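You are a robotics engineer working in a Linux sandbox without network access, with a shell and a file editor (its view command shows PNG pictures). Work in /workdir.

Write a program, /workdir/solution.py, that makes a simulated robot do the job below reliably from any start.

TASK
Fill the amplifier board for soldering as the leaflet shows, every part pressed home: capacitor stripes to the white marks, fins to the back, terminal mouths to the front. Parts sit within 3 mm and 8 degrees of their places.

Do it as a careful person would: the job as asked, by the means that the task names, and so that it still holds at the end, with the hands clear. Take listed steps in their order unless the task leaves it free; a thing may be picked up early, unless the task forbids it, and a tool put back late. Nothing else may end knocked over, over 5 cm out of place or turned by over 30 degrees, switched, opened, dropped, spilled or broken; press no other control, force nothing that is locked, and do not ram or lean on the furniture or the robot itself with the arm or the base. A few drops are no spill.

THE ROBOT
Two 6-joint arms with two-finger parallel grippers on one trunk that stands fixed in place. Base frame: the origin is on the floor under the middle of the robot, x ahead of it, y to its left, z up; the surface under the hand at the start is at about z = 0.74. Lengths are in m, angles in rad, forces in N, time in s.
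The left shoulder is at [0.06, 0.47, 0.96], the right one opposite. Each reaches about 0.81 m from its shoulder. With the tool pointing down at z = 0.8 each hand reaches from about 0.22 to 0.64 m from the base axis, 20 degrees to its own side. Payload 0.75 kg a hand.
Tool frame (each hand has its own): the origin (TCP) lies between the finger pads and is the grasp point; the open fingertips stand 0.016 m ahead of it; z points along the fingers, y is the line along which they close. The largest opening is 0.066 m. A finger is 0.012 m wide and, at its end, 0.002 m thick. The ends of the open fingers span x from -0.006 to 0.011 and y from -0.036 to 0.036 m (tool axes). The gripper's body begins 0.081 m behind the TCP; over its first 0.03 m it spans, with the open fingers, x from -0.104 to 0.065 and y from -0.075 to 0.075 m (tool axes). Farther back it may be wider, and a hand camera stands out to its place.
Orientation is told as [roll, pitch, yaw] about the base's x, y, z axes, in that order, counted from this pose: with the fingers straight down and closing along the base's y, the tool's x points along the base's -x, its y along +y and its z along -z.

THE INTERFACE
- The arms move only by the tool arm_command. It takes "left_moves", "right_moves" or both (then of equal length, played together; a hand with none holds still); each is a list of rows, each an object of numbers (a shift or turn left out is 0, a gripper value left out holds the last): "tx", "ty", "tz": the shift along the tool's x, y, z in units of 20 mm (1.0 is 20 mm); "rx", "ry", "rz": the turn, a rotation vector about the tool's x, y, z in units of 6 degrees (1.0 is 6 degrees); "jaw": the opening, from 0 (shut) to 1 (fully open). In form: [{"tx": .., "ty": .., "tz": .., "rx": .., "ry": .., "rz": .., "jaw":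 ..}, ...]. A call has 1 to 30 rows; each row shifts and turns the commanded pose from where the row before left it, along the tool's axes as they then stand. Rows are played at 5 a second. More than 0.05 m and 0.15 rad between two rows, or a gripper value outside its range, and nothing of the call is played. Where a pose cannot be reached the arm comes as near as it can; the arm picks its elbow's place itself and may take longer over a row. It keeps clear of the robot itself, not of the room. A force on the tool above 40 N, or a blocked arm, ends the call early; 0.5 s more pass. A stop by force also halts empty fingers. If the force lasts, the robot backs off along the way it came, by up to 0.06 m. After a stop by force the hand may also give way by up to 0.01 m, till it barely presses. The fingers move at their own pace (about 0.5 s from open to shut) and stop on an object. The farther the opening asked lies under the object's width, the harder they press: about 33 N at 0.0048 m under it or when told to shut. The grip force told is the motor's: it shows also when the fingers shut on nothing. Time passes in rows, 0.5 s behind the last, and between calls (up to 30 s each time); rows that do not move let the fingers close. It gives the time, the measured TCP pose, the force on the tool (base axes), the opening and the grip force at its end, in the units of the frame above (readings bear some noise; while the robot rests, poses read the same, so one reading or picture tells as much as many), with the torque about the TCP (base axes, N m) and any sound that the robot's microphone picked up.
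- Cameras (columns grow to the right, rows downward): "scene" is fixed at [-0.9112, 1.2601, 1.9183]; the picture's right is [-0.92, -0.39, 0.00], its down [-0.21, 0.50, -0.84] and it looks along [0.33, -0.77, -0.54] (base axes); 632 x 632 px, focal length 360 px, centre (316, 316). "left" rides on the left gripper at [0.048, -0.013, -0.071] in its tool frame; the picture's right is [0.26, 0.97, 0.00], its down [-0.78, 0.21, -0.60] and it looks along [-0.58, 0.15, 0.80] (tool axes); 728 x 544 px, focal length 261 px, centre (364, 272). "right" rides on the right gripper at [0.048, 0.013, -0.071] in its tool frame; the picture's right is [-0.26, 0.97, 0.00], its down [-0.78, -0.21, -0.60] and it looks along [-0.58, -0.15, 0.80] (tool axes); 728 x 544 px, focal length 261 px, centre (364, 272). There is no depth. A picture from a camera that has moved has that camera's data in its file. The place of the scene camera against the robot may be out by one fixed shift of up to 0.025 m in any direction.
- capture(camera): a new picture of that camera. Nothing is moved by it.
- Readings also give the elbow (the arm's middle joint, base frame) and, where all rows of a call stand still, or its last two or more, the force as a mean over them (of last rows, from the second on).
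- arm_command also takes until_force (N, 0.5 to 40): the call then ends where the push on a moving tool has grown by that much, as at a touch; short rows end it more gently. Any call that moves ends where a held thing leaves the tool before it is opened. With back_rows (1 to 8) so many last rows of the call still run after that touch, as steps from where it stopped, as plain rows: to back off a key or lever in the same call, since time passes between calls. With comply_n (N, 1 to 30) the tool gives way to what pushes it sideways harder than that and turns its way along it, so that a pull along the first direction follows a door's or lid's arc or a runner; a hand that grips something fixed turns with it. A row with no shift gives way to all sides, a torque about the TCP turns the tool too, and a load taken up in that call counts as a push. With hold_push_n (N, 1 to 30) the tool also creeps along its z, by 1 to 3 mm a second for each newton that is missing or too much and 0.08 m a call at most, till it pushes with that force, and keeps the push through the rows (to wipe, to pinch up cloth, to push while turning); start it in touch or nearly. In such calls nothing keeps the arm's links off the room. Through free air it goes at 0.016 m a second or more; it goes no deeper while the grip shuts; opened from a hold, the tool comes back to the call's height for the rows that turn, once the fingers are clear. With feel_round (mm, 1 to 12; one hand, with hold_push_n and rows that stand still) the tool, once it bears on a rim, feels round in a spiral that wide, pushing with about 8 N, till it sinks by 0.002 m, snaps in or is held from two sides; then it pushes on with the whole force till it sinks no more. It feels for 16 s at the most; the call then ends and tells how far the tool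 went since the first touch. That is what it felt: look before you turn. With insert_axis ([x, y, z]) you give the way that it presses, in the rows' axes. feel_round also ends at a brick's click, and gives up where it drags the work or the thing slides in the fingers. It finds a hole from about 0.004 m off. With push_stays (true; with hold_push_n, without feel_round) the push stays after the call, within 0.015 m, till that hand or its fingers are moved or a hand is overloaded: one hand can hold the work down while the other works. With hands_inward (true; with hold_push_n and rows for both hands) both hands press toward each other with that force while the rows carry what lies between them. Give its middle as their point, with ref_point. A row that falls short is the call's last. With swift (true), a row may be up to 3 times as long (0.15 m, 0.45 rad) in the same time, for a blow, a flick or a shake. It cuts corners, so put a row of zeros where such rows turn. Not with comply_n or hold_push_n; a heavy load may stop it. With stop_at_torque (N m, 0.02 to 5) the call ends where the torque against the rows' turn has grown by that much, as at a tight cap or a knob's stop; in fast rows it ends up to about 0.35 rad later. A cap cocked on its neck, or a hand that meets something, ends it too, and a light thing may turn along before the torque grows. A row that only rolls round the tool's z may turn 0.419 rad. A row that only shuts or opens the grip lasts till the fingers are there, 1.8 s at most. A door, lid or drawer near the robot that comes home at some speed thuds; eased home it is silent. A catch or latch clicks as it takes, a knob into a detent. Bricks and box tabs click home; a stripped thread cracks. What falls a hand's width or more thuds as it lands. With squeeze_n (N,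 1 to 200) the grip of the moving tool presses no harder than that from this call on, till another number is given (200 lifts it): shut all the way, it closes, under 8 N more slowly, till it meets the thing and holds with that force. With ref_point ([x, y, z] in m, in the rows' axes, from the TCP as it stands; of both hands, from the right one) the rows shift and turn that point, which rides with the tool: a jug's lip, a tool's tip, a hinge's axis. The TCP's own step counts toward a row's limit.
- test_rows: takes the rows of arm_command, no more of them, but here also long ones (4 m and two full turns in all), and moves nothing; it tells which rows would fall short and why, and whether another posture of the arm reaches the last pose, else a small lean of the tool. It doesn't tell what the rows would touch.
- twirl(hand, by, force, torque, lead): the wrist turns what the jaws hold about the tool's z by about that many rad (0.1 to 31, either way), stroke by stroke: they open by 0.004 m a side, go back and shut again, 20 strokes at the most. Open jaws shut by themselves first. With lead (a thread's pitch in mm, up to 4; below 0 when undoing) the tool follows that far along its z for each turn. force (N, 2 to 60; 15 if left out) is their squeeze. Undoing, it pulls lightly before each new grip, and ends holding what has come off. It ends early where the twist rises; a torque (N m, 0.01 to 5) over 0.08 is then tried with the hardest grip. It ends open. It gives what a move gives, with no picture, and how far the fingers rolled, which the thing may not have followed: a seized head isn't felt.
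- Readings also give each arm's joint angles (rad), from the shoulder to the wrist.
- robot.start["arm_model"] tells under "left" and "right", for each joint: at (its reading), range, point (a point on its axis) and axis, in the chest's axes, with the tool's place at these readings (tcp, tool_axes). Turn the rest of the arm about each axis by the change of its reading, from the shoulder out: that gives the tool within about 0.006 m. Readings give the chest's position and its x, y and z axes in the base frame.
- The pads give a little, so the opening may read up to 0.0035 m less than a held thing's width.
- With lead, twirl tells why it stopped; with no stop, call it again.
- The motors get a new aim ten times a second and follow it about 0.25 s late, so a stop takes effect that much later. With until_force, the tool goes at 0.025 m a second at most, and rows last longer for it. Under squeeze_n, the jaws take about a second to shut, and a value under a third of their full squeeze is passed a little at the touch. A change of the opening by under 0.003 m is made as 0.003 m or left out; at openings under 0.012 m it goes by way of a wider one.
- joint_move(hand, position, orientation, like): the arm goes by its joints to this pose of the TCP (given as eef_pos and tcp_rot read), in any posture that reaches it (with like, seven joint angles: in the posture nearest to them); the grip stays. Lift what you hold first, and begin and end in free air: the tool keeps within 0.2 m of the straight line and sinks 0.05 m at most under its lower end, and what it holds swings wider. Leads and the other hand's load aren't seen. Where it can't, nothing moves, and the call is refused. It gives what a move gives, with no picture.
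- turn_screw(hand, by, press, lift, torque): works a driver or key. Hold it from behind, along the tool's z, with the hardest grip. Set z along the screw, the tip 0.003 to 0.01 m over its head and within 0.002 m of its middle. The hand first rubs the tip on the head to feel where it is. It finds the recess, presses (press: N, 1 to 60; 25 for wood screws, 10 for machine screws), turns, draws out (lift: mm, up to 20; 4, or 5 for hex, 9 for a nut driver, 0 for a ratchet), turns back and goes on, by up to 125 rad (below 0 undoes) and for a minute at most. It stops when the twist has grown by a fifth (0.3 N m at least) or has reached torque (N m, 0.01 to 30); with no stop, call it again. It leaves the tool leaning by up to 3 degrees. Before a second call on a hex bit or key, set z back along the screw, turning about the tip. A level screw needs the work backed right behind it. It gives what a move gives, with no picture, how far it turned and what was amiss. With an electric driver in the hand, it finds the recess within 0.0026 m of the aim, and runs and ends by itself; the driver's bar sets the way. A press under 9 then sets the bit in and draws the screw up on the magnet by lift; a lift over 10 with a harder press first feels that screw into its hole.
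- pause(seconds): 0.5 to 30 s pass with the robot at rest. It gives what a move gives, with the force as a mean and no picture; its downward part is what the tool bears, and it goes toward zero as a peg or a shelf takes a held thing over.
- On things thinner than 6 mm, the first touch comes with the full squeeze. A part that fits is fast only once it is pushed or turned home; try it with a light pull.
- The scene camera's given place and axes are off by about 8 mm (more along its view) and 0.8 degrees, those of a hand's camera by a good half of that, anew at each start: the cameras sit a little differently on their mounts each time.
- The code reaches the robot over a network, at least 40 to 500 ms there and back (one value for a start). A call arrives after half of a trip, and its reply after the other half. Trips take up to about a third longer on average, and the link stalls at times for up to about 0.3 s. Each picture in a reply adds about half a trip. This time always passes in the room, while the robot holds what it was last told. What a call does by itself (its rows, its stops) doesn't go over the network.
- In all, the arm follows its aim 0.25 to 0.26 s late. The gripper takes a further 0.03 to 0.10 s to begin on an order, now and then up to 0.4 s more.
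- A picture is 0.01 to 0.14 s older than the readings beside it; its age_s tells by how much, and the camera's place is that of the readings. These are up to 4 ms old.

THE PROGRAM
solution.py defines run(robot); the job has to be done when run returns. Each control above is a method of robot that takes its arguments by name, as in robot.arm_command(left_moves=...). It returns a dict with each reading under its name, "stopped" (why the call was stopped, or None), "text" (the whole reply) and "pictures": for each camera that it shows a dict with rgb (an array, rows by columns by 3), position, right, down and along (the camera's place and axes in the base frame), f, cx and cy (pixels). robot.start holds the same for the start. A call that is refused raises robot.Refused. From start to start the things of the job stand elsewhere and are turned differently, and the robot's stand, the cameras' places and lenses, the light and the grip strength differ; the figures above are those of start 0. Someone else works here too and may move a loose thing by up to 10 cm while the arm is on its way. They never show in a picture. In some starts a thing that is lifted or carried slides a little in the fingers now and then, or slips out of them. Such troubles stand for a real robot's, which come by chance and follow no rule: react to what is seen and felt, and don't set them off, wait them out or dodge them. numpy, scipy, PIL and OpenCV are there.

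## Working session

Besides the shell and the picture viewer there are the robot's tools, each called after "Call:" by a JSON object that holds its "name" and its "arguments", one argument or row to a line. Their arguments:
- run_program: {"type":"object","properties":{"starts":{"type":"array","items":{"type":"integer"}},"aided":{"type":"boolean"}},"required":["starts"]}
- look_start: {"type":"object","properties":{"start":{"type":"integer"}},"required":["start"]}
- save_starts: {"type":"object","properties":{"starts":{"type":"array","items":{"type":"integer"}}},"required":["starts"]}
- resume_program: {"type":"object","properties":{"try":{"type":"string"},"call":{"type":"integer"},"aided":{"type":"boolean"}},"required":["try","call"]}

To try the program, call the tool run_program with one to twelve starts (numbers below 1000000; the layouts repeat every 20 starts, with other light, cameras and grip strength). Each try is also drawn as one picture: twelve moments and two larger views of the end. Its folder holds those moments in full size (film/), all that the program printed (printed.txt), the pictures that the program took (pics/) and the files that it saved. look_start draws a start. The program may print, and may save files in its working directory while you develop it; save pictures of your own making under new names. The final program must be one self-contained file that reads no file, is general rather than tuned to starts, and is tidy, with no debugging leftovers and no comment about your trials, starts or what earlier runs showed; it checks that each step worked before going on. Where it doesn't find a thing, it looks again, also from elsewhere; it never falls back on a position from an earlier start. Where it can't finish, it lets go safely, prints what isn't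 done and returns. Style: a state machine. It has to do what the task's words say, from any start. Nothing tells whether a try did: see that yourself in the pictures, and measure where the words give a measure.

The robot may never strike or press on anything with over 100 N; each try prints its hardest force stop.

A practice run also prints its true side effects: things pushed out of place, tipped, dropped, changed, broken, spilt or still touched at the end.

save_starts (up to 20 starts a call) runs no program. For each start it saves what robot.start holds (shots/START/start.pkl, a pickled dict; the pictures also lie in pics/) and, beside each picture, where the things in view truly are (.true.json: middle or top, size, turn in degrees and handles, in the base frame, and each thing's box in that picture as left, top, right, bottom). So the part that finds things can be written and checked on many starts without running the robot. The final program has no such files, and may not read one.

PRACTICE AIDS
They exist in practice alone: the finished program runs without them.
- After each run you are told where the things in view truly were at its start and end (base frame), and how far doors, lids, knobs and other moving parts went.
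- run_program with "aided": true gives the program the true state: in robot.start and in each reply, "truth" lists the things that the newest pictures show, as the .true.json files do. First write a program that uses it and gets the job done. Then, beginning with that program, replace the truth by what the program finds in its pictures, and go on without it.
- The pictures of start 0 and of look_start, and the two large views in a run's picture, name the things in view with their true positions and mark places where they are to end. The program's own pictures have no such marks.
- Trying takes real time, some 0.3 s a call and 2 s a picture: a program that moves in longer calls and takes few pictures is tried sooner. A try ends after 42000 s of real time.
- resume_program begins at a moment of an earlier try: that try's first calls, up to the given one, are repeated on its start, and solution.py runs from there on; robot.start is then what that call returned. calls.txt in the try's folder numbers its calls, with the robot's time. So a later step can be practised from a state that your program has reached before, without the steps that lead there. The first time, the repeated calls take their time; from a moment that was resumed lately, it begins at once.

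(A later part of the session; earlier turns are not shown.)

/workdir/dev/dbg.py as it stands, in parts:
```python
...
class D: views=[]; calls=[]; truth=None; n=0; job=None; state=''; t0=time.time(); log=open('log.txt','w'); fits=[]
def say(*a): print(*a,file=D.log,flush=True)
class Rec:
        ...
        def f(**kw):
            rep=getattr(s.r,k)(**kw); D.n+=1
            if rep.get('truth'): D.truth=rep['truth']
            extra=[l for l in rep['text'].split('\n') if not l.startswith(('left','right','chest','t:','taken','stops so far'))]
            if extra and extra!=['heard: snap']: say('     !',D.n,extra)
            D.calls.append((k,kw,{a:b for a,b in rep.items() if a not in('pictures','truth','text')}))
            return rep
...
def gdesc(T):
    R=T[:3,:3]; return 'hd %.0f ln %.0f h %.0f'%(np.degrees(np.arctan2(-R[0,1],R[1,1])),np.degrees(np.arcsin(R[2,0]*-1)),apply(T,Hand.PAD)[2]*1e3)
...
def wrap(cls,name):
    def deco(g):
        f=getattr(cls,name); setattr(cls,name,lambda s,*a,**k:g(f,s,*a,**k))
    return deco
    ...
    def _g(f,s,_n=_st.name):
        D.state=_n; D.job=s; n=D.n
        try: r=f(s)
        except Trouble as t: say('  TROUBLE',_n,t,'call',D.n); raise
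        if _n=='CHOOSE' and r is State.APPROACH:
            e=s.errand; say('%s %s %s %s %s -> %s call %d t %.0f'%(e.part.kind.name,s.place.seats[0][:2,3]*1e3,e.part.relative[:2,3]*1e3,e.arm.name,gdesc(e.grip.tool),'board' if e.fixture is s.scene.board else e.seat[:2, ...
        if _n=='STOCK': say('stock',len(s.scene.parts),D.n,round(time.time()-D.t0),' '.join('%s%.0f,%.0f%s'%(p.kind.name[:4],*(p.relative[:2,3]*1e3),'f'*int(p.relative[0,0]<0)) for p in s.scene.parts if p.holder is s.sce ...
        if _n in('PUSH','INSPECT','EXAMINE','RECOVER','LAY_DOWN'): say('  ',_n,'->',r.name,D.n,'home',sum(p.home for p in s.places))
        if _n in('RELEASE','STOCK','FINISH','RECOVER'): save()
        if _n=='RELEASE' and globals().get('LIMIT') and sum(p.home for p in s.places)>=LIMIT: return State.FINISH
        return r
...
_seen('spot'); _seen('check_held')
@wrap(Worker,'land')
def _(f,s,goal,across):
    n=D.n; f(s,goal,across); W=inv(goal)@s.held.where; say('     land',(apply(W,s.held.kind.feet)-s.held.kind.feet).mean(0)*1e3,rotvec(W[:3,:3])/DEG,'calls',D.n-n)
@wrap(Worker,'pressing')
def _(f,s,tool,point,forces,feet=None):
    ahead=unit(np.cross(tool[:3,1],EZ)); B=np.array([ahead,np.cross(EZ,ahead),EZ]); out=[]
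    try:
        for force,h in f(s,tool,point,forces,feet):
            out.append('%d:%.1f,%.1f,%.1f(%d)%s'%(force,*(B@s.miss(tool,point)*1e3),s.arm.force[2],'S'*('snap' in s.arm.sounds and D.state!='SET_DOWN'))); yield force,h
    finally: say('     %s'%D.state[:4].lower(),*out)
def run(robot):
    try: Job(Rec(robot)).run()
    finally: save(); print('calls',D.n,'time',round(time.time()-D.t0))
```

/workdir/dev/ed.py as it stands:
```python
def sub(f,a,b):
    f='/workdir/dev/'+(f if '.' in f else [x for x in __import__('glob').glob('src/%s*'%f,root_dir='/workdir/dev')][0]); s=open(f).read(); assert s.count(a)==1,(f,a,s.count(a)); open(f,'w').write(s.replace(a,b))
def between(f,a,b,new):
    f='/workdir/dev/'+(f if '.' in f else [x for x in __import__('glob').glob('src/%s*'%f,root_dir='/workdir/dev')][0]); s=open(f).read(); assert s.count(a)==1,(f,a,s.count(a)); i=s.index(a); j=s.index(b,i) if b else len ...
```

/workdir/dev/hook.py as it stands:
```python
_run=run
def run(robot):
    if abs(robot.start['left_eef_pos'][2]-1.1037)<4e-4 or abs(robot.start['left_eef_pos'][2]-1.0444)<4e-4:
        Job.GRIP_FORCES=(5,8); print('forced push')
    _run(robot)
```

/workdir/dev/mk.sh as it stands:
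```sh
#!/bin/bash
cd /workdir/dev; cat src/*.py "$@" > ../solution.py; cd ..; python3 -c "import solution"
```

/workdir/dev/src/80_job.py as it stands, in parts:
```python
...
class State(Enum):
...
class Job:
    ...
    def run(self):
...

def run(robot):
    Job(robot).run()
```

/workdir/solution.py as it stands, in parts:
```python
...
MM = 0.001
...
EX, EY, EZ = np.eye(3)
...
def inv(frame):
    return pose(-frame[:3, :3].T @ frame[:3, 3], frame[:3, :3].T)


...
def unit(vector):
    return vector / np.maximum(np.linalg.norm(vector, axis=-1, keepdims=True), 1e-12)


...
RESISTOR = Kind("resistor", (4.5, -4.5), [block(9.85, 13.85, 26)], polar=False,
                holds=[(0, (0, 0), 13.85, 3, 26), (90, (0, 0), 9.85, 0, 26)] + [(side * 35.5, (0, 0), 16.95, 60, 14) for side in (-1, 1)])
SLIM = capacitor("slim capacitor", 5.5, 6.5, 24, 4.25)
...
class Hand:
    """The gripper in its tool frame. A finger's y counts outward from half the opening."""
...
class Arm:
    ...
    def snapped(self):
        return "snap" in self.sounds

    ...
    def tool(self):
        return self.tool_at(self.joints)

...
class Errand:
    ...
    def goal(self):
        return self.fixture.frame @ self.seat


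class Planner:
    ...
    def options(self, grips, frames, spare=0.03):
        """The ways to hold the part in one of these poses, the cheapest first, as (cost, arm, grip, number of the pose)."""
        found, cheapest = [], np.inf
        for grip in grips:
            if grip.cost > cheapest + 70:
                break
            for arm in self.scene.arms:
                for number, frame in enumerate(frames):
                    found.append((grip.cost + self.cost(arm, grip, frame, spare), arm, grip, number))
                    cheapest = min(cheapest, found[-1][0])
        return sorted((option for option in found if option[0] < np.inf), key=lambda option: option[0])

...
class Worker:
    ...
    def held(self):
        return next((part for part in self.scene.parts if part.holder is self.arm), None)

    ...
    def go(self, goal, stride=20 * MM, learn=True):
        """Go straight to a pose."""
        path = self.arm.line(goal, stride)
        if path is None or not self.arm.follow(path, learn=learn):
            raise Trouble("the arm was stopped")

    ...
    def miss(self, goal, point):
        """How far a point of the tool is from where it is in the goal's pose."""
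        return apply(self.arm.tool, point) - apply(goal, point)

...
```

```bash
cd /workdir/dev; cat > e7.py <<'EOF'
from ed import *
sub('60','cheapest + 70:','cheapest + 55:')
sub('30','16.95, 60, 14)','16.95, 75, 14)')
between('dbg.py',"@wrap(Worker,'land')",'def run(robot):','''@wrap(Worker,'land')
def _(f,s,tool,point,height,leeway):
    n=D.n; go=s.go; ms=[]
    def g(goal,stride=20*MM,learn=True):
        go(goal,stride,learn)
        if stride==4*MM: ms.append('%.1f'%(np.hypot(*s.miss(tool,point)[:2])*1e3))
    s.go=g
    try: f(s,tool,point,height,leeway)
    finally: del s.go; say('     land',s.miss(tool,point)*1e3,'calls',D.n-n,'/'.join(ms))
@wrap(Worker,'sink')
def _(f,s,goal):
    r=f(s,goal); say('     sink',s.miss(goal@inv(s.held.relative),Hand.PAD)*1e3); return r
@wrap(Worker,'pressing')
def _(f,s,tool,point,forces,drag,feet=None):
    ahead=unit(np.cross(tool[:3,1],EZ)); B=np.array([ahead,np.cross(EZ,ahead),EZ]); out=[]
    try:
        for force,h in f(s,tool,point,forces,drag,feet):
            out.append('%d:%.1f,%.1f,%.1f(%d)%s'%(force,*(B@s.miss(tool,point)*1e3),s.arm.force[2],'S'*s.arm.snapped())); yield force,h
    finally: say('     %s'%('inse' if feet is not None else 'push '+gdesc(D.job.errand.grip.tool)),*out)
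''')
sub('dbg.py',"        if _n=='RELEASE' and globals()","        if _n=='CHOOSE' and D.n>1900: say('CUT'); return State.FINISH\n        if _n=='PRESS' and r is State.RELEASE and not s.place.home: say('   released unsnapped')\n        if _n=='RELEASE' and globals()")
EOF
python3 e7.py; sed -i 's/GRIP_FORCES=(5,8)/GRIP_FORCES=(5,10)/' hook.py; ./mk.sh dbg.py hook.py; python3 -m pyflakes ../solution.py 2>&1 | head; sed -n '/^    def grasp/,/^    # when things/p' src/80_job.py
```

```text
python3.13: No module named pyflakes
    def grasp(self):
        part, grip, worker, arm = self.errand.part, self.errand.grip, self.worker, self.errand.arm
        part.failed_grips.append(grip)      # until it has worked
        goal, top = part.where @ grip.tool, part.kind.height - apply(grip.tool, Hand.PAD)[2]
        worker.trim(raised(goal, top + 19 * MM), Hand.PAD, 1.5 * MM, 4 * MM)
        if top > 8 * MM:
            worker.go(raised(goal, top - 4 * MM), 6 * MM)
            if worker.miss(goal, Hand.PAD)[2] > top + 2 * MM:
                raise Trouble(f"a finger stands on the {part.kind.name}")
        worker.go(goal, 6 * MM)
        miss = worker.trim(goal, Hand.PAD, 1.0 * MM, 1.5 * MM)
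        if np.hypot(*miss[:2]) > 2.5 * MM or miss[2] > 3 * MM:
            raise Trouble(f"the fingers don't get down to the {part.kind.name}")
        arm.play([], 0, still=1)
        if not -5 * MM < arm.gap - grip.width < 2 * MM or arm.gap < 2 * MM:
            raise Trouble(f"the fingers don't hold the {part.kind.name} as planned")
        worker.gap_at_grasp = max(arm.gap, grip.width - 1.4 * MM)
        part.give(arm, part.where)
        part.relative[1, 3] -= apply(part.relative, apply(grip.tool, Hand.PAD))[1]      # the fingers have centred it
        if part is self.place.part:
            return State.PRESS
        worker.doubt_hold(0.8 * MM, 2 * DEG)
        worker.rise(12 * MM, 4 * MM)
        worker.rise(self.hover() - 12 * MM)
        self.check_grip()
        return State.CARRY

    def true_grip(self):
        return Grip(inv(self.errand.part.relative), self.errand.arm.gap + 1 * MM)

    def check_grip(self):
        """Look how the part is held. For the board it has to be seen, and held so that the hand has room there."""
        errand = self.errand
        seen = self.worker.check_held()
        if errand.fixture is self.scene.board and not seen:
            raise Trouble(f"the {errand.part.kind.name} isn't seen between the fingers")
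        if self.planner().room(errand.arm, self.true_grip(), errand.goal) < (-0.5 if errand.fixture is self.scene.board else -3.5) * MM:
            raise Trouble(f"the {errand.part.kind.name} is held so that the hand has no room at its seat")

    def carry(self):
        errand = self.errand
        self.worker.travel(raised(errand.goal @ inv(errand.part.relative), self.hover()))
        self.check_grip()
        return State.INSERT if errand.fixture is self.scene.board else State.SET_DOWN

    def land(self, aside, leeway):
        """Look at the part just over its seat, twice where its hold is in doubt, and land it there or so much aside."""
        errand, worker = self.errand, self.worker
        for height in mm(12, 20, 12):
            worker.go(raised(errand.goal @ inv(errand.part.relative), errand.part.kind.depth + height), 8 * MM)
            self.check_grip()
            if len(worker.views) > 1:
                break
        worker.land_held(pose(aside) @ errand.goal, leeway)

    def set_down(self):
        errand = self.errand
        rest = errand.seat.copy()
        rest[0, 3] = max(rest[0, 3], Tray.FRONT * MM)
        for low_enough in mm(2.5, 2.5, 3, 3.5, 4):
            self.land(np.zeros(3), mm(0.65, 3))
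            if self.worker.sink(errand.fixture.frame @ rest) < low_enough:
                errand.part.give(errand.fixture, errand.fixture.frame @ rest)
                errand.part.set_downs += 1
                return State.RELEASE
            self.worker.doubt_hold(1.5 * MM, 3 * DEG)
        raise Trouble(f"the {errand.part.kind.name} doesn't go into its slot")

    def aim(self):
        """The shift from where the seat seems to be to where this try's landing is meant to be."""
        closing = unit(self.errand.arm.tool[:3, 1] * (1, 1, 0))
        return self.errand.part.kind.landings[self.errand.landings] @ (np.cross(closing, EZ), closing)

    def insert(self):
        errand = self.errand
        if errand.landings == len(errand.part.kind.landings):
            errand.part.facing = 0.0
            raise Trouble(f"the {errand.part.kind.name} doesn't go in")
        self.land(self.aim(), errand.part.kind.leeway)
        return State.PRESS

    def press(self):
        """Press the part in between the fingers. A fuse lands with one end on a clip's end stop and is drawn off that, against the other one."""
        errand, worker, place, board = self.errand, self.worker, self.place, self.scene.board
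        part, arm = errand.part, errand.arm
        forces = [force for force in self.GRIP_FORCES if force <= errand.grip.firmness]
        arm.sounds = ""
        gave_way = worker.press(pose(self.aim()) @ errand.goal, forces, -2 * MM * unit(self.aim()) * (part.kind is FUSE), arm.snapped)
        errand.landings += 1
        if not arm.snapped():
            part.give(arm, raised(part.where, max(1 * MM - (inv(errand.goal) @ part.where)[2, 3], 0)))     # the fingers may have slid down on it
            worker.doubt_hold(2 * MM, 4 * DEG)
            seen, relative = worker.check_held(), inv(board.frame) @ part.where
            level = abs(relative[2, 1]) < (1.5 if part.kind is FUSE else 10) * DEG
            if gave_way and seen and level and place.height_of(relative) < 0.6 * part.kind.depth:
                place.part = part
        if arm.snapped():
            self.note_home(part, errand.seat)
        elif place.part is part:
            place.failures += 1
            part.give(board, part.where)
        return State.RELEASE if place.part is part else State.INSERT

    def note_home(self, part, seat):
        self.place.part, self.place.home, self.troubles = part, True, 0
        part.give(self.scene.board, self.scene.board.frame @ seat)

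    def release(self):
        part, worker = self.errand.part, self.worker
        part.failed_grips.clear()
        worker.open()
        worker.rise(self.hover())
        self.check_standing(part, LEANING if self.place.part is part else STANDING)
        return State.CHOOSE

    def check_standing(self, part, doubt):
        """Look whether a part stands where it was left."""
        if not self.worker.spot(part, doubt) and not self.look_closely(part, doubt) and not self.place.home:
            self.forget(part)
            raise Trouble(f"the {part.kind.name} isn't seen where it was left")

    def push(self):
        """Push a part home that stands in its holes: by turns with the fingertips on its top and with a new grip."""
        place, part, board = self.place, self.place.part, self.scene.board
        seat, by_grip = place.seat_for(part.relative), place.pushes % 3 == (0 if part.kind is TRANSISTOR else 2)
        place.pushes += 1
        if by_grip and part.kind is FUSE:       # it has to be lifted off the end stop
            place.part = None
            return State.CHOOSE
        goal, planner = board.frame @ seat, Planner(self.scene, part)
        options = planner.options(upright_grips(part.kind) if by_grip else pushes(part.kind), [goal], PRESS_SPARE)
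        if not options:
            raise Trouble(f"the fingers can't get at the {part.kind.name}")
        _, arm, grip, _ = options[min(2 * (place.pushes - 1), len(options) - 1)]
        self.errand, worker = Errand(part, arm, grip, board, seat), self.use(arm)
        worker.travel(raised(goal @ grip.tool, self.hover()), planner.widest_opening(arm, grip) if by_grip else grip.opening)
        self.check_standing(part, LEANING)
        if by_grip:
            part.give(board, raised(goal, np.clip((inv(goal) @ part.where)[2, 3], 0, part.kind.depth)))        # the fingers will set it upright
            return State.GRASP
        arm.sounds = ""
        force = worker.push(goal @ grip.tool, self.PUSH_FORCES, (apply(part.where, part.kind.top) - apply(goal, part.kind.top)) * (1, 1, 0), arm.snapped)
        worker.rise(self.hover())
        if arm.snapped():
            self.note_home(part, seat)
        self.check_standing(part, LEANING)
        if not place.home and (force < 26 or place.height_of(part.relative) > 0.8 * MM):
            raise Trouble(f"the {part.kind.name} isn't home")
        self.note_home(part, seat)
        return State.CHOOSE

    # when things go wrong
```

Call:
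{"name": "run_program", "arguments": {
  "starts": [0,1,2,4,5,6,10,12,14,15,16,17],
  "aided": true
}}

```text
start 0: the program ran to its end; ended at 1837 s after 1517 calls; force stops 0; side effects: none; picture: runs/024_start0/film.png
truly, at the start (base frame, m): big capacitor middle [0.64, 0.21, 0.782], turned -90.0 degrees; big capacitor middle [0.64, 0.35, 0.782], turned 90.0 degrees; medium capacitor middle [0.64, -0.35, 0.777], turned -90.0 degrees; slim capacitor middle [0.49, 0.28, 0.773], turned 90.0 degrees; cement resistor middle [0.49, -0.28, 0.774], turned -90.0 degrees; copper coil middle [0.565, -0.21, 0.772], turned -90.0 degrees; finned transistor middle [0.645, 0.28, 0.777], turned -90.0 degrees; finned transistor middle [0.645, -0.21, 0.777], turned -90.0 degrees; speaker relay middle [0.64, -0.28, 0.774], turned 90.0 degrees; bridge rectifier middle [0.49, 0.35, 0.772], turned -90.0 degrees; terminal block middle [0.49, -0.21, 0.771], turned -90.0 degrees; terminal block middle [0.565, -0.28, 0.771], turned 90.0 degrees; cartridge fuse middle [0.459, 0.045, 0.764], turned -90.0 degrees; cartridge fuse middle [0.459, -0.045, 0.764], turned -90.0 degrees; bare amplifier board middle [0.575, 0.0, 0.779], turned -90.0 degrees; blue job board middle [0.565, 0.0, 0.752], turned -90.0 degrees
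truly, at the end (base frame, m): big capacitor middle [0.613, 0.07, 0.81], turned -90.0 degrees; big capacitor middle [0.612, 0.117, 0.81], turned -90.0 degrees; medium capacitor middle [0.613, 0.026, 0.805], turned -90.0 degrees; medium capacitor middle [0.527, 0.021, 0.805], turned -90.0 degrees; slim capacitor middle [0.57, 0.067, 0.801], turned -90.0 degrees; slim capacitor middle [0.527, -0.011, 0.801], turned -90.0 degrees; cement resistor middle [0.57, 0.001, 0.802], turned -90.0 degrees; cement resistor middle [0.57, 0.032, 0.802], turned -90.0 degrees; cement resistor middle [0.57, -0.031, 0.802], turned -90.0 degrees; cement resistor middle [0.52, -0.202, 0.761], turned -91.0 degrees; copper coil middle [0.527, -0.043, 0.799], turned -90.0 degrees; copper coil middle [0.569, -0.104, 0.8], turned -90.0 degrees; finned transistor middle [0.616, -0.017, 0.805], turned -90.0 degrees; finned transistor middle [0.616, -0.061, 0.805], turned -90.0 degrees; bridge rectifier middle [0.57, 0.114, 0.799], turned -90.0 degrees; terminal block middle [0.526, -0.078, 0.798], turned -90.0 degrees
insert: the fuse is held so that the hand has no room at its seat
insert: the fuse is held so that the hand has no room at its seat
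insert: the fuse is held so that the hand has no room at its seat
insert: the resistor isn't seen between the fingers
set_down: the resistor doesn't go into its slot
set_down: the resistor doesn't go into its slot
set_down: the resistor doesn't go into its slot
release: the resistor isn't seen where it was left
insert: the slim capacitor is held so that the hand has no room at its seat
grasp: the medium capacitor is held so that the hand has no room at its seat
Not pressed home: resistor.
calls 1517 time 4422

start 1: the program ran to its end; ended at 1987 s after 1265 calls; force stops 0; side effects: none; picture: runs/024_start1/film.png
truly, at the start (base frame, m): big capacitor middle [0.64, 0.21, 0.782], turned -90.0 degrees; big capacitor middle [0.64, 0.35, 0.782], turned 90.0 degrees; medium capacitor middle [0.565, 0.21, 0.777], turned -90.0 degrees; medium capacitor middle [0.64, -0.35, 0.777], turned -90.0 degrees; slim capacitor middle [0.49, 0.28, 0.773], turned 90.0 degrees; cement resistor middle [0.49, 0.21, 0.774], turned -90.0 degrees; cement resistor middle [0.565, 0.28, 0.774], turned -90.0 degrees; cement resistor middle [0.49, -0.28, 0.774], turned -90.0 degrees; cement resistor middle [0.565, -0.35, 0.774], turned -90.0 degrees; copper coil middle [0.565, -0.21, 0.772], turned -90.0 degrees; finned transistor middle [0.645, 0.28, 0.777], turned -90.0 degrees; finned transistor middle [0.645, -0.21, 0.777], turned -90.0 degrees; speaker relay middle [0.64, -0.28, 0.774], turned 90.0 degrees; bridge rectifier middle [0.49, 0.35, 0.772], turned -90.0 degrees; terminal block middle [0.49, -0.21, 0.771], turned -90.0 degrees; terminal block middle [0.565, -0.28, 0.771], turned 90.0 degrees
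truly, at the end (base frame, m): big capacitor middle [0.614, 0.068, 0.81], turned -90.0 degrees; big capacitor middle [0.614, 0.114, 0.81], turned -90.0 degrees; medium capacitor middle [0.613, 0.024, 0.805], turned -90.0 degrees; medium capacitor middle [0.527, 0.02, 0.805], turned -90.0 degrees; slim capacitor middle [0.571, 0.064, 0.801], turned -90.0 degrees; slim capacitor middle [0.527, -0.013, 0.801], turned -90.0 degrees; cement resistor middle [0.57, -0.001, 0.802], turned -90.0 degrees; cement resistor middle [0.57, 0.03, 0.802], turned -90.0 degrees; cement resistor middle [0.57, -0.032, 0.802], turned -90.0 degrees; cement resistor middle [0.57, -0.064, 0.802], turned -90.0 degrees; copper coil middle [0.527, -0.044, 0.799], turned -90.0 degrees; copper coil middle [0.57, -0.106, 0.799], turned -90.0 degrees; finned transistor middle [0.616, -0.063, 0.805], turned -90.0 degrees; finned transistor middle [0.617, -0.019, 0.805], turned -90.0 degrees; bridge rectifier middle [0.571, 0.112, 0.799], turned -90.0 degrees; terminal block middle [0.527, -0.08, 0.798], turned -90.0 degrees
insert: the fuse is held so that the hand has no room at its seat
carry: the arm was stopped on its way
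insert: the fuse is held so that the hand has no room at its seat
insert: the fuse is held so that the hand has no room at its seat
insert: the transistor is held so that the hand has no room at its seat
Not pressed home: fuse, fuse.
calls 1265 time 4089

start 2: the program ran to its end; ended at 1229 s after 986 calls; force stops 0; side effects: none; picture: runs/024_start2/film.png
truly, at the start (base frame, m): big capacitor middle [0.64, 0.21, 0.782], turned -90.0 degrees; big capacitor middle [0.64, 0.35, 0.782], turned 90.0 degrees; medium capacitor middle [0.565, 0.21, 0.777], turned -90.0 degrees; medium capacitor middle [0.64, -0.35, 0.777], turned -90.0 degrees; slim capacitor middle [0.49, 0.28, 0.773], turned 90.0 degrees; cement resistor middle [0.49, 0.21, 0.774], turned -90.0 degrees; cement resistor middle [0.565, 0.28, 0.774], turned -90.0 degrees; copper coil middle [0.565, 0.35, 0.772], turned -90.0 degrees; copper coil middle [0.565, -0.21, 0.772], turned -90.0 degrees; finned transistor middle [0.645, 0.28, 0.777], turned -90.0 degrees; finned transistor middle [0.645, -0.21, 0.777], turned -90.0 degrees; speaker relay middle [0.64, -0.28, 0.774], turned 90.0 degrees; bridge rectifier middle [0.49, 0.35, 0.772], turned -90.0 degrees; terminal block middle [0.49, -0.21, 0.771], turned -90.0 degrees; terminal block middle [0.565, -0.28, 0.771], turned 90.0 degrees; cartridge fuse middle [0.459, -0.045, 0.764], turned -90.0 degrees
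truly, at the end (base frame, m): big capacitor middle [0.615, 0.069, 0.81], turned -91.0 degrees; big capacitor middle [0.615, 0.116, 0.81], turned -91.0 degrees; medium capacitor middle [0.528, 0.023, 0.805], turned -91.0 degrees; medium capacitor middle [0.614, 0.026, 0.805], turned -91.0 degrees; slim capacitor middle [0.572, 0.066, 0.801], turned -91.0 degrees; slim capacitor middle [0.528, -0.011, 0.801], turned -91.0 degrees; cement resistor middle [0.571, 0.001, 0.802], turned -91.0 degrees; cement resistor middle [0.571, 0.032, 0.802], turned -91.0 degrees; cement resistor middle [0.57, -0.061, 0.802], turned -91.0 degrees; cement resistor middle [0.57, -0.03, 0.802], turned -91.0 degrees; copper coil middle [0.527, -0.042, 0.799], turned -91.0 degrees; copper coil middle [0.569, -0.105, 0.8], turned -91.0 degrees; finned transistor middle [0.617, -0.017, 0.805], turned -91.0 degrees; finned transistor middle [0.616, -0.061, 0.805], turned -91.0 degrees; speaker relay middle [0.612, -0.109, 0.802], turned -91.0 degrees; bridge rectifier middle [0.572, 0.114, 0.799], turned -91.0 degrees
insert: the fuse is held so that the hand has no room at its seat
insert: the fuse is held so that the hand has no room at its seat
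insert: the fuse is held so that the hand has no room at its seat
All parts are pressed home.
calls 986 time 2896

start 4: the program ran to its end; ended at 2319 s after 1972 calls; force stops 5, the hardest at 60 N; side effects: none; picture: runs/024_start4/film.png
truly, at the start (base frame, m): big capacitor middle [0.64, 0.21, 0.782], turned -90.0 degrees; big capacitor middle [0.64, 0.35, 0.782], turned 90.0 degrees; medium capacitor middle [0.565, 0.21, 0.777], turned -90.0 degrees; medium capacitor middle [0.64, -0.35, 0.777], turned -90.0 degrees; slim capacitor middle [0.49, 0.28, 0.773], turned 90.0 degrees; cement resistor middle [0.49, 0.21, 0.774], turned -90.0 degrees; cement resistor middle [0.565, 0.28, 0.774], turned -90.0 degrees; cement resistor middle [0.49, -0.28, 0.774], turned -90.0 degrees; copper coil middle [0.565, 0.35, 0.772], turned -90.0 degrees; copper coil middle [0.565, -0.21, 0.772], turned -90.0 degrees; finned transistor middle [0.645, 0.28, 0.777], turned -90.0 degrees; finned transistor middle [0.645, -0.21, 0.777], turned -90.0 degrees; speaker relay middle [0.64, -0.28, 0.774], turned 90.0 degrees; bridge rectifier middle [0.49, 0.35, 0.772], turned -90.0 degrees; terminal block middle [0.49, -0.21, 0.771], turned -90.0 degrees; terminal block middle [0.565, -0.28, 0.771], turned 90.0 degrees
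truly, at the end (base frame, m): big capacitor middle [0.564, 0.255, 0.788], turned -86.0 degrees; big capacitor middle [0.566, 0.331, 0.782], turned -90.0 degrees
forced push
grasp: the fuse is held so that the hand has no room at its seat
insert: the resistor doesn't go in
insert: the arm was stopped
set_down: the transistor doesn't go into its slot
push: the transistor isn't home
push: the transistor isn't home
push: the transistor isn't home
push: the transistor isn't home
grasp: the fingers don't hold the transistor as planned
insert: the big capacitor is held so that the hand has no room at its seat
carry: the arm was stopped on its way
insert: the arm was stopped
set_down: the arm was stopped
set_down: the arm was stopped
set_down: the arm was stopped
release: the big capacitor isn't seen where it was left
Not pressed home: transistor, big capacitor, big capacitor.
calls 1972 time 5670

start 5: the program ran to its end; ended at 2093 s after 1716 calls; force stops 0; side effects: none; picture: runs/024_start5/film.png
truly, at the start (base frame, m): big capacitor middle [0.64, 0.21, 0.782], turned -90.0 degrees; big capacitor middle [0.64, 0.35, 0.782], turned 90.0 degrees; medium capacitor middle [0.565, 0.21, 0.777], turned -90.0 degrees; medium capacitor middle [0.64, -0.35, 0.777], turned -90.0 degrees; slim capacitor middle [0.49, 0.28, 0.773], turned 90.0 degrees; cement resistor middle [0.49, 0.21, 0.774], turned -90.0 degrees; cement resistor middle [0.565, 0.28, 0.774], turned -90.0 degrees; cement resistor middle [0.49, -0.28, 0.774], turned -90.0 degrees; copper coil middle [0.565, 0.35, 0.772], turned -90.0 degrees; copper coil middle [0.565, -0.21, 0.772], turned -90.0 degrees; finned transistor middle [0.645, 0.28, 0.777], turned -90.0 degrees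; finned transistor middle [0.645, -0.21, 0.777], turned -90.0 degrees; speaker relay middle [0.64, -0.28, 0.774], turned 90.0 degrees; bridge rectifier middle [0.49, 0.35, 0.772], turned -90.0 degrees; terminal block middle [0.49, -0.21, 0.771], turned -90.0 degrees; terminal block middle [0.565, -0.28, 0.771], turned 90.0 degrees
truly, at the end (base frame, m): big capacitor middle [0.611, 0.069, 0.81], turned -89.0 degrees; big capacitor middle [0.611, 0.116, 0.81], turned -89.0 degrees; medium capacitor middle [0.612, 0.026, 0.805], turned -89.0 degrees; medium capacitor middle [0.526, 0.02, 0.805], turned -89.0 degrees; slim capacitor middle [0.568, 0.064, 0.801], turned -89.0 degrees; slim capacitor middle [0.526, -0.013, 0.801], turned -89.0 degrees; cement resistor middle [0.569, 0.0, 0.802], turned -89.0 degrees; cement resistor middle [0.568, 0.031, 0.802], turned -89.0 degrees; cement resistor middle [0.57, -0.063, 0.802], turned -89.0 degrees; cement resistor middle [0.569, -0.032, 0.802], turned -89.0 degrees; copper coil middle [0.527, -0.045, 0.799], turned -89.0 degrees; copper coil middle [0.571, -0.105, 0.799], turned -89.0 degrees; finned transistor middle [0.616, -0.017, 0.805], turned -89.0 degrees; finned transistor middle [0.62, -0.061, 0.808], turned -89.0 degrees; bridge rectifier middle [0.567, 0.113, 0.799], turned -89.0 degrees; terminal block middle [0.527, -0.08, 0.799], turned -89.0 degrees
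forced push
grasp: the fuse is held so that the hand has no room at its seat
insert: the fuse is held so that the hand has no room at its seat
insert: the fuse is held so that the hand has no room at its seat
insert: the fuse is held so that the hand has no room at its seat
grasp: the transistor is held so that the hand has no room at its seat
push: the transistor isn't home
push: the transistor isn't home
push: the transistor isn't home
push: the transistor isn't home
grasp: the fingers don't get down to the big capacitor
Not pressed home: transistor.
calls 1716 time 4925

start 6: the program ran to its end; ended at 1975 s after 1283 calls; force stops 0; side effects: none; picture: runs/024_start6/film.png
truly, at the start (base frame, m): big capacitor middle [0.64, 0.21, 0.782], turned -90.0 degrees; big capacitor middle [0.64, 0.35, 0.782], turned 90.0 degrees; medium capacitor middle [0.565, 0.21, 0.777], turned -90.0 degrees; medium capacitor middle [0.64, -0.35, 0.777], turned -90.0 degrees; slim capacitor middle [0.49, 0.28, 0.773], turned 90.0 degrees; cement resistor middle [0.49, 0.21, 0.774], turned -90.0 degrees; cement resistor middle [0.565, 0.28, 0.774], turned -90.0 degrees; cement resistor middle [0.49, -0.28, 0.774], turned -90.0 degrees; copper coil middle [0.565, 0.35, 0.772], turned -90.0 degrees; copper coil middle [0.565, -0.21, 0.772], turned -90.0 degrees; finned transistor middle [0.645, 0.28, 0.777], turned -90.0 degrees; finned transistor middle [0.645, -0.21, 0.777], turned -90.0 degrees; speaker relay middle [0.64, -0.28, 0.774], turned 90.0 degrees; bridge rectifier middle [0.49, 0.35, 0.772], turned -90.0 degrees; terminal block middle [0.49, -0.21, 0.771], turned -90.0 degrees; terminal block middle [0.565, -0.28, 0.771], turned 90.0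 degrees
truly, at the end (base frame, m): big capacitor middle [0.614, 0.071, 0.81], turned -92.0 degrees; big capacitor middle [0.615, 0.119, 0.81], turned -92.0 degrees; medium capacitor middle [0.526, 0.027, 0.805], turned -92.0 degrees; medium capacitor middle [0.613, 0.028, 0.805], turned -92.0 degrees; slim capacitor middle [0.571, 0.069, 0.801], turned -92.0 degrees; slim capacitor middle [0.526, -0.006, 0.801], turned -92.0 degrees; cement resistor middle [0.569, 0.004, 0.802], turned -92.0 degrees; cement resistor middle [0.57, 0.035, 0.802], turned -92.0 degrees; cement resistor middle [0.568, -0.027, 0.802], turned -92.0 degrees; copper coil middle [0.525, -0.039, 0.799], turned -92.0 degrees; copper coil middle [0.566, -0.101, 0.799], turned -92.0 degrees; finned transistor middle [0.615, -0.014, 0.805], turned -92.0 degrees; finned transistor middle [0.614, -0.058, 0.805], turned -92.0 degrees; bridge rectifier middle [0.572, 0.117, 0.799], turned -92.0 degrees; terminal block middle [0.524, -0.074, 0.798], turned -92.0 degrees; terminal block middle [0.523, -0.108, 0.798], turned -92.0 degrees
grasp: the fuse is held so that the hand has no room at its seat
insert: the fuse is held so that the hand has no room at its seat
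insert: the fuse is held so that the hand has no room at its seat
insert: the fuse is held so that the hand has no room at its seat
grasp: the fuse is held so that the hand has no room at its seat
insert: the fuse is held so that the hand has no room at its seat
grasp: the fuse is held so that the hand has no room at its seat
insert: the fuse is held so that the hand has no room at its seat
grasp: the fuse is held so that the hand has no room at its seat
insert: the slim capacitor isn't seen between the fingers
All parts are pressed home.
calls 1283 time 4444

start 10: the program ran to its end; ended at 1298 s after 1058 calls; force stops 0; side effects: none; picture: runs/024_start10/film.png
truly, at the start (base frame, m): big capacitor middle [0.64, 0.21, 0.782], turned -90.0 degrees; big capacitor middle [0.64, 0.35, 0.782], turned 90.0 degrees; medium capacitor middle [0.565, 0.21, 0.777], turned -90.0 degrees; medium capacitor middle [0.64, -0.35, 0.777], turned -90.0 degrees; slim capacitor middle [0.49, 0.28, 0.773], turned 90.0 degrees; cement resistor middle [0.49, 0.21, 0.774], turned -90.0 degrees; cement resistor middle [0.565, 0.28, 0.774], turned -90.0 degrees; copper coil middle [0.565, 0.35, 0.772], turned -90.0 degrees; copper coil middle [0.565, -0.21, 0.772], turned -90.0 degrees; finned transistor middle [0.645, 0.28, 0.777], turned -90.0 degrees; finned transistor middle [0.645, -0.21, 0.777], turned -90.0 degrees; speaker relay middle [0.64, -0.28, 0.774], turned 90.0 degrees; terminal block middle [0.49, -0.21, 0.771], turned -90.0 degrees; terminal block middle [0.565, -0.28, 0.771], turned 90.0 degrees; cartridge fuse middle [0.459, 0.045, 0.764], turned -90.0 degrees; cartridge fuse middle [0.459, -0.045, 0.764], turned -90.0 degrees
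truly, at the end (base frame, m): big capacitor middle [0.614, 0.068, 0.81], turned -90.0 degrees; big capacitor middle [0.614, 0.115, 0.81], turned -90.0 degrees; medium capacitor middle [0.614, 0.024, 0.805], turned -90.0 degrees; medium capacitor middle [0.528, 0.02, 0.805], turned -90.0 degrees; slim capacitor middle [0.571, 0.064, 0.801], turned -90.0 degrees; slim capacitor middle [0.528, -0.014, 0.801], turned -90.0 degrees; cement resistor middle [0.571, -0.001, 0.802], turned -90.0 degrees; cement resistor middle [0.571, 0.03, 0.802], turned -90.0 degrees; cement resistor middle [0.571, -0.033, 0.802], turned -90.0 degrees; copper coil middle [0.528, -0.045, 0.8], turned -90.0 degrees; copper coil middle [0.571, -0.106, 0.8], turned -90.0 degrees; finned transistor middle [0.618, -0.018, 0.805], turned -90.0 degrees; finned transistor middle [0.618, -0.062, 0.805], turned -90.0 degrees; speaker relay middle [0.614, -0.111, 0.801], turned -90.0 degrees; bridge rectifier middle [0.571, 0.112, 0.799], turned -90.0 degrees; terminal block middle [0.528, -0.08, 0.798], turned -90.0 degrees
insert: the fuse is held so that the hand has no room at its seat
insert: the fuse is held so that the hand has no room at its seat
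grasp: the fuse is held so that the hand has no room at its seat
All parts are pressed home.
calls 1058 time 3077

start 12: the program ran to its end; ended at 1643 s after 1375 calls; force stops 0; side effects: none; picture: runs/024_start12/film.png
truly, at the start (base frame, m): big capacitor middle [0.64, 0.21, 0.782], turned -90.0 degrees; big capacitor middle [0.64, 0.35, 0.782], turned 90.0 degrees; medium capacitor middle [0.565, 0.21, 0.777], turned -90.0 degrees; medium capacitor middle [0.64, -0.35, 0.777], turned -90.0 degrees; slim capacitor middle [0.49, 0.28, 0.773], turned 90.0 degrees; cement resistor middle [0.49, 0.21, 0.774], turned -90.0 degrees; cement resistor middle [0.565, 0.28, 0.774], turned -90.0 degrees; cement resistor middle [0.49, -0.28, 0.774], turned -90.0 degrees; copper coil middle [0.565, 0.35, 0.772], turned -90.0 degrees; copper coil middle [0.565, -0.21, 0.772], turned -90.0 degrees; finned transistor middle [0.645, 0.28, 0.777], turned -90.0 degrees; finned transistor middle [0.645, -0.21, 0.777], turned -90.0 degrees; speaker relay middle [0.64, -0.28, 0.774], turned 90.0 degrees; bridge rectifier middle [0.49, 0.35, 0.772], turned -90.0 degrees; terminal block middle [0.49, -0.21, 0.771], turned -90.0 degrees; terminal block middle [0.565, -0.28, 0.771], turned 90.0 degrees
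truly, at the end (base frame, m): big capacitor middle [0.601, 0.075, 0.81], turned -88.0 degrees; big capacitor middle [0.599, 0.122, 0.81], turned -88.0 degrees; medium capacitor middle [0.602, 0.032, 0.805], turned -88.0 degrees; medium capacitor middle [0.516, 0.024, 0.805], turned -88.0 degrees; slim capacitor middle [0.558, 0.069, 0.801], turned -88.0 degrees; slim capacitor middle [0.518, -0.009, 0.801], turned -88.0 degrees; cement resistor middle [0.56, 0.005, 0.802], turned -88.0 degrees; cement resistor middle [0.559, 0.036, 0.802], turned -88.0 degrees; cement resistor middle [0.561, -0.027, 0.802], turned -88.0 degrees; cement resistor middle [0.562, -0.058, 0.802], turned -88.0 degrees; copper coil middle [0.519, -0.04, 0.799], turned -88.0 degrees; copper coil middle [0.564, -0.101, 0.799], turned -88.0 degrees; finned transistor middle [0.607, -0.011, 0.805], turned -88.0 degrees; finned transistor middle [0.609, -0.055, 0.805], turned -88.0 degrees; speaker relay middle [0.607, -0.103, 0.801], turned -88.0 degrees; bridge rectifier middle [0.556, 0.118, 0.799], turned -88.0 degrees
insert: the fuse is held so that the hand has no room at its seat
insert: the fuse is held so that the hand has no room at its seat
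insert: the fuse is held so that the hand has no room at its seat
carry: the fuse is held so that the hand has no room at its seat
insert: the fuse is held so that the hand has no room at its seat
insert: the fuse is held so that the hand has no room at its seat
insert: the fuse is held so that the hand has no room at its seat
insert: the fuse is held so that the hand has no room at its seat
insert: the fuse is held so that the hand has no room at its seat
Not pressed home: fuse.
calls 1375 time 3966

start 14: the program ran to its end; ended at 1625 s after 1013 calls; force stops 0; side effects: none; picture: runs/024_start14/film.png
truly, at the start (base frame, m): big capacitor middle [0.64, 0.21, 0.782], turned -90.0 degrees; big capacitor middle [0.64, 0.35, 0.782], turned 90.0 degrees; medium capacitor middle [0.565, 0.21, 0.777], turned -90.0 degrees; medium capacitor middle [0.64, -0.35, 0.777], turned -90.0 degrees; slim capacitor middle [0.49, 0.28, 0.773], turned 90.0 degrees; cement resistor middle [0.49, 0.21, 0.774], turned -90.0 degrees; cement resistor middle [0.565, 0.28, 0.774], turned -90.0 degrees; copper coil middle [0.565, 0.35, 0.772], turned -90.0 degrees; copper coil middle [0.565, -0.21, 0.772], turned -90.0 degrees; finned transistor middle [0.645, 0.28, 0.777], turned -90.0 degrees; finned transistor middle [0.645, -0.21, 0.777], turned -90.0 degrees; speaker relay middle [0.64, -0.28, 0.774], turned 90.0 degrees; bridge rectifier middle [0.49, 0.35, 0.772], turned -90.0 degrees; terminal block middle [0.49, -0.21, 0.771], turned -90.0 degrees; terminal block middle [0.565, -0.28, 0.771], turned 90.0 degrees; cartridge fuse middle [0.459, 0.045, 0.764], turned -90.0 degrees
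truly, at the end (base frame, m): big capacitor middle [0.614, 0.068, 0.81], turned -91.0 degrees; big capacitor middle [0.615, 0.115, 0.81], turned -91.0 degrees; medium capacitor middle [0.527, 0.022, 0.805], turned -91.0 degrees; medium capacitor middle [0.613, 0.026, 0.805], turned -91.0 degrees; slim capacitor middle [0.571, 0.065, 0.8], turned -91.0 degrees; slim capacitor middle [0.527, -0.011, 0.801], turned -91.0 degrees; cement resistor middle [0.57, 0.0, 0.802], turned -91.0 degrees; cement resistor middle [0.57, 0.032, 0.802], turned -91.0 degrees; cement resistor middle [0.57, -0.031, 0.802], turned -91.0 degrees; cement resistor middle [0.569, -0.062, 0.802], turned -91.0 degrees; copper coil middle [0.527, -0.043, 0.799], turned -91.0 degrees; copper coil middle [0.569, -0.105, 0.799], turned -91.0 degrees; finned transistor middle [0.616, -0.017, 0.804], turned -91.0 degrees; finned transistor middle [0.616, -0.061, 0.805], turned -91.0 degrees; bridge rectifier middle [0.571, 0.113, 0.799], turned -91.0 degrees; terminal block middle [0.526, -0.078, 0.798], turned -91.0 degrees
insert: the fuse is held so that the hand has no room at its seat
All parts are pressed home.
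calls 1013 time 3566

start 15: the program ran to its end; ended at 1589 s after 1121 calls; force stops 0; side effects: none; picture: runs/024_start15/film.png
truly, at the start (base frame, m): big capacitor middle [0.64, 0.21, 0.782], turned -90.0 degrees; big capacitor middle [0.64, 0.35, 0.782], turned 90.0 degrees; medium capacitor middle [0.565, 0.21, 0.777], turned -90.0 degrees; slim capacitor middle [0.49, 0.28, 0.773], turned 90.0 degrees; cement resistor middle [0.49, 0.21, 0.774], turned -90.0 degrees; cement resistor middle [0.565, 0.28, 0.774], turned -90.0 degrees; copper coil middle [0.565, 0.35, 0.772], turned -90.0 degrees; copper coil middle [0.565, -0.21, 0.772], turned -90.0 degrees; finned transistor middle [0.645, 0.28, 0.777], turned -90.0 degrees; finned transistor middle [0.645, -0.21, 0.777], turned -90.0 degrees; speaker relay middle [0.64, -0.28, 0.774], turned 90.0 degrees; bridge rectifier middle [0.49, 0.35, 0.772], turned -90.0 degrees; terminal block middle [0.49, -0.21, 0.771], turned -90.0 degrees; terminal block middle [0.565, -0.28, 0.771], turned 90.0 degrees; cartridge fuse middle [0.459, 0.045, 0.764], turned -90.0 degrees; cartridge fuse middle [0.459, -0.045, 0.764], turned -90.0 degrees
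truly, at the end (base frame, m): big capacitor middle [0.614, 0.068, 0.81], turned -90.0 degrees; big capacitor middle [0.673, 0.352, 0.774], turned 96.0 degrees; medium capacitor middle [0.614, 0.024, 0.805], turned -90.0 degrees; medium capacitor middle [0.528, 0.019, 0.805], turned -90.0 degrees; slim capacitor middle [0.571, 0.064, 0.801], turned -90.0 degrees; slim capacitor middle [0.527, -0.014, 0.801], turned -90.0 degrees; cement resistor middle [0.571, -0.002, 0.802], turned -90.0 degrees; cement resistor middle [0.571, 0.03, 0.802], turned -90.0 degrees; cement resistor middle [0.57, -0.033, 0.802], turned -90.0 degrees; copper coil middle [0.527, -0.045, 0.799], turned -90.0 degrees; copper coil middle [0.57, -0.107, 0.799], turned -90.0 degrees; finned transistor middle [0.617, -0.018, 0.805], turned -90.0 degrees; finned transistor middle [0.617, -0.062, 0.805], turned -90.0 degrees; bridge rectifier middle [0.571, 0.112, 0.799], turned -90.0 degrees; terminal block middle [0.527, -0.081, 0.798], turned -90.0 degrees; terminal block middle [0.527, -0.115, 0.798], turned -90.0 degrees
insert: the fuse is held so that the hand has no room at its seat
carry: the arm was stopped on its way
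stock: the arm was stopped on its way
Not pressed home: big capacitor.
calls 1121 time 3529

start 16: the program ran to its end; ended at 1601 s after 1369 calls; force stops 0; side effects: none; picture: runs/024_start16/film.png
truly, at the start (base frame, m): big capacitor middle [0.64, 0.21, 0.782], turned -90.0 degrees; big capacitor middle [0.64, 0.35, 0.782], turned 90.0 degrees; medium capacitor middle [0.565, 0.21, 0.777], turned -90.0 degrees; medium capacitor middle [0.64, -0.35, 0.777], turned -90.0 degrees; slim capacitor middle [0.49, 0.28, 0.773], turned 90.0 degrees; cement resistor middle [0.49, 0.21, 0.774], turned -90.0 degrees; cement resistor middle [0.565, 0.28, 0.774], turned -90.0 degrees; copper coil middle [0.565, 0.35, 0.772], turned -90.0 degrees; copper coil middle [0.565, -0.21, 0.772], turned -90.0 degrees; finned transistor middle [0.645, 0.28, 0.777], turned -90.0 degrees; finned transistor middle [0.645, -0.21, 0.777], turned -90.0 degrees; speaker relay middle [0.64, -0.28, 0.774], turned 90.0 degrees; bridge rectifier middle [0.49, 0.35, 0.772], turned -90.0 degrees; terminal block middle [0.49, -0.21, 0.771], turned -90.0 degrees; terminal block middle [0.565, -0.28, 0.771], turned 90.0 degrees; cartridge fuse middle [0.459, 0.045, 0.764], turned -90.0 degrees
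truly, at the end (base frame, m): big capacitor middle [0.612, 0.069, 0.81], turned -90.0 degrees; big capacitor middle [0.612, 0.116, 0.81], turned -90.0 degrees; medium capacitor middle [0.612, 0.026, 0.805], turned -90.0 degrees; medium capacitor middle [0.526, 0.021, 0.805], turned -90.0 degrees; slim capacitor middle [0.569, 0.065, 0.801], turned -90.0 degrees; slim capacitor middle [0.526, -0.012, 0.801], turned -90.0 degrees; cement resistor middle [0.569, 0.001, 0.802], turned -90.0 degrees; cement resistor middle [0.569, 0.032, 0.802], turned -90.0 degrees; cement resistor middle [0.569, -0.031, 0.802], turned -90.0 degrees; cement resistor middle [0.569, -0.062, 0.802], turned -90.0 degrees; copper coil middle [0.526, -0.043, 0.799], turned -90.0 degrees; copper coil middle [0.57, -0.105, 0.799], turned -90.0 degrees; finned transistor middle [0.616, -0.016, 0.805], turned -90.0 degrees; finned transistor middle [0.616, -0.061, 0.805], turned -90.0 degrees; speaker relay middle [0.613, -0.109, 0.801], turned -90.0 degrees; bridge rectifier middle [0.569, 0.114, 0.799], turned -90.0 degrees
insert: the fuse is held so that the hand has no room at its seat
set_down: the fuse is held so that the hand has no room at its seat
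recover: the arm was stopped as it rose
insert: the fuse is held so that the hand has no room at its seat
carry: the arm was stopped on its way
carry: the fuse is held so that the hand has no room at its seat
insert: the fuse is held so that the hand has no room at its seat
insert: the fuse is held so that the hand has no room at its seat
insert: the arm was stopped
All parts are pressed home.
calls 1369 time 3756

start 17: the program ran to its end; ended at 1358 s after 1099 calls; force stops 0; side effects: none; picture: runs/024_start17/film.png
truly, at the start (base frame, m): big capacitor middle [0.64, 0.21, 0.782], turned -90.0 degrees; big capacitor middle [0.64, 0.35, 0.782], turned 90.0 degrees; medium capacitor middle [0.565, 0.21, 0.777], turned -90.0 degrees; medium capacitor middle [0.64, -0.35, 0.777], turned -90.0 degrees; slim capacitor middle [0.49, 0.28, 0.773], turned 90.0 degrees; cement resistor middle [0.49, 0.21, 0.774], turned -90.0 degrees; cement resistor middle [0.565, 0.28, 0.774], turned -90.0 degrees; cement resistor middle [0.49, -0.28, 0.774], turned -90.0 degrees; copper coil middle [0.565, -0.21, 0.772], turned -90.0 degrees; finned transistor middle [0.645, 0.28, 0.777], turned -90.0 degrees; finned transistor middle [0.645, -0.21, 0.777], turned -90.0 degrees; speaker relay middle [0.64, -0.28, 0.774], turned 90.0 degrees; bridge rectifier middle [0.49, 0.35, 0.772], turned -90.0 degrees; terminal block middle [0.49, -0.21, 0.771], turned -90.0 degrees; terminal block middle [0.565, -0.28, 0.771], turned 90.0 degrees; cartridge fuse middle [0.459, 0.045, 0.764], turned -90.0 degrees
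truly, at the end (base frame, m): big capacitor middle [0.61, 0.117, 0.81], turned -90.0 degrees; big capacitor middle [0.611, 0.07, 0.81], turned -90.0 degrees; medium capacitor middle [0.611, 0.027, 0.805], turned -90.0 degrees; medium capacitor middle [0.525, 0.022, 0.805], turned -90.0 degrees; slim capacitor middle [0.568, 0.066, 0.801], turned -90.0 degrees; slim capacitor middle [0.525, -0.012, 0.801], turned -90.0 degrees; cement resistor middle [0.568, 0.032, 0.802], turned -90.0 degrees; cement resistor middle [0.568, 0.001, 0.802], turned -90.0 degrees; cement resistor middle [0.568, -0.031, 0.802], turned -90.0 degrees; cement resistor middle [0.568, -0.062, 0.802], turned -90.0 degrees; copper coil middle [0.525, -0.043, 0.8], turned -90.0 degrees; copper coil middle [0.568, -0.104, 0.799], turned -90.0 degrees; finned transistor middle [0.614, -0.016, 0.805], turned -90.0 degrees; finned transistor middle [0.614, -0.06, 0.805], turned -90.0 degrees; bridge rectifier middle [0.567, 0.114, 0.799], turned -90.0 degrees; terminal block middle [0.525, -0.079, 0.798], turned -90.0 degrees
insert: the fuse is held so that the hand has no room at its seat
insert: the fuse is held so that the hand has no room at its seat
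insert: the fuse is held so that the hand has no room at its seat
insert: the fuse is held so that the hand has no room at its seat
All parts are pressed home.
calls 1099 time 3171
```

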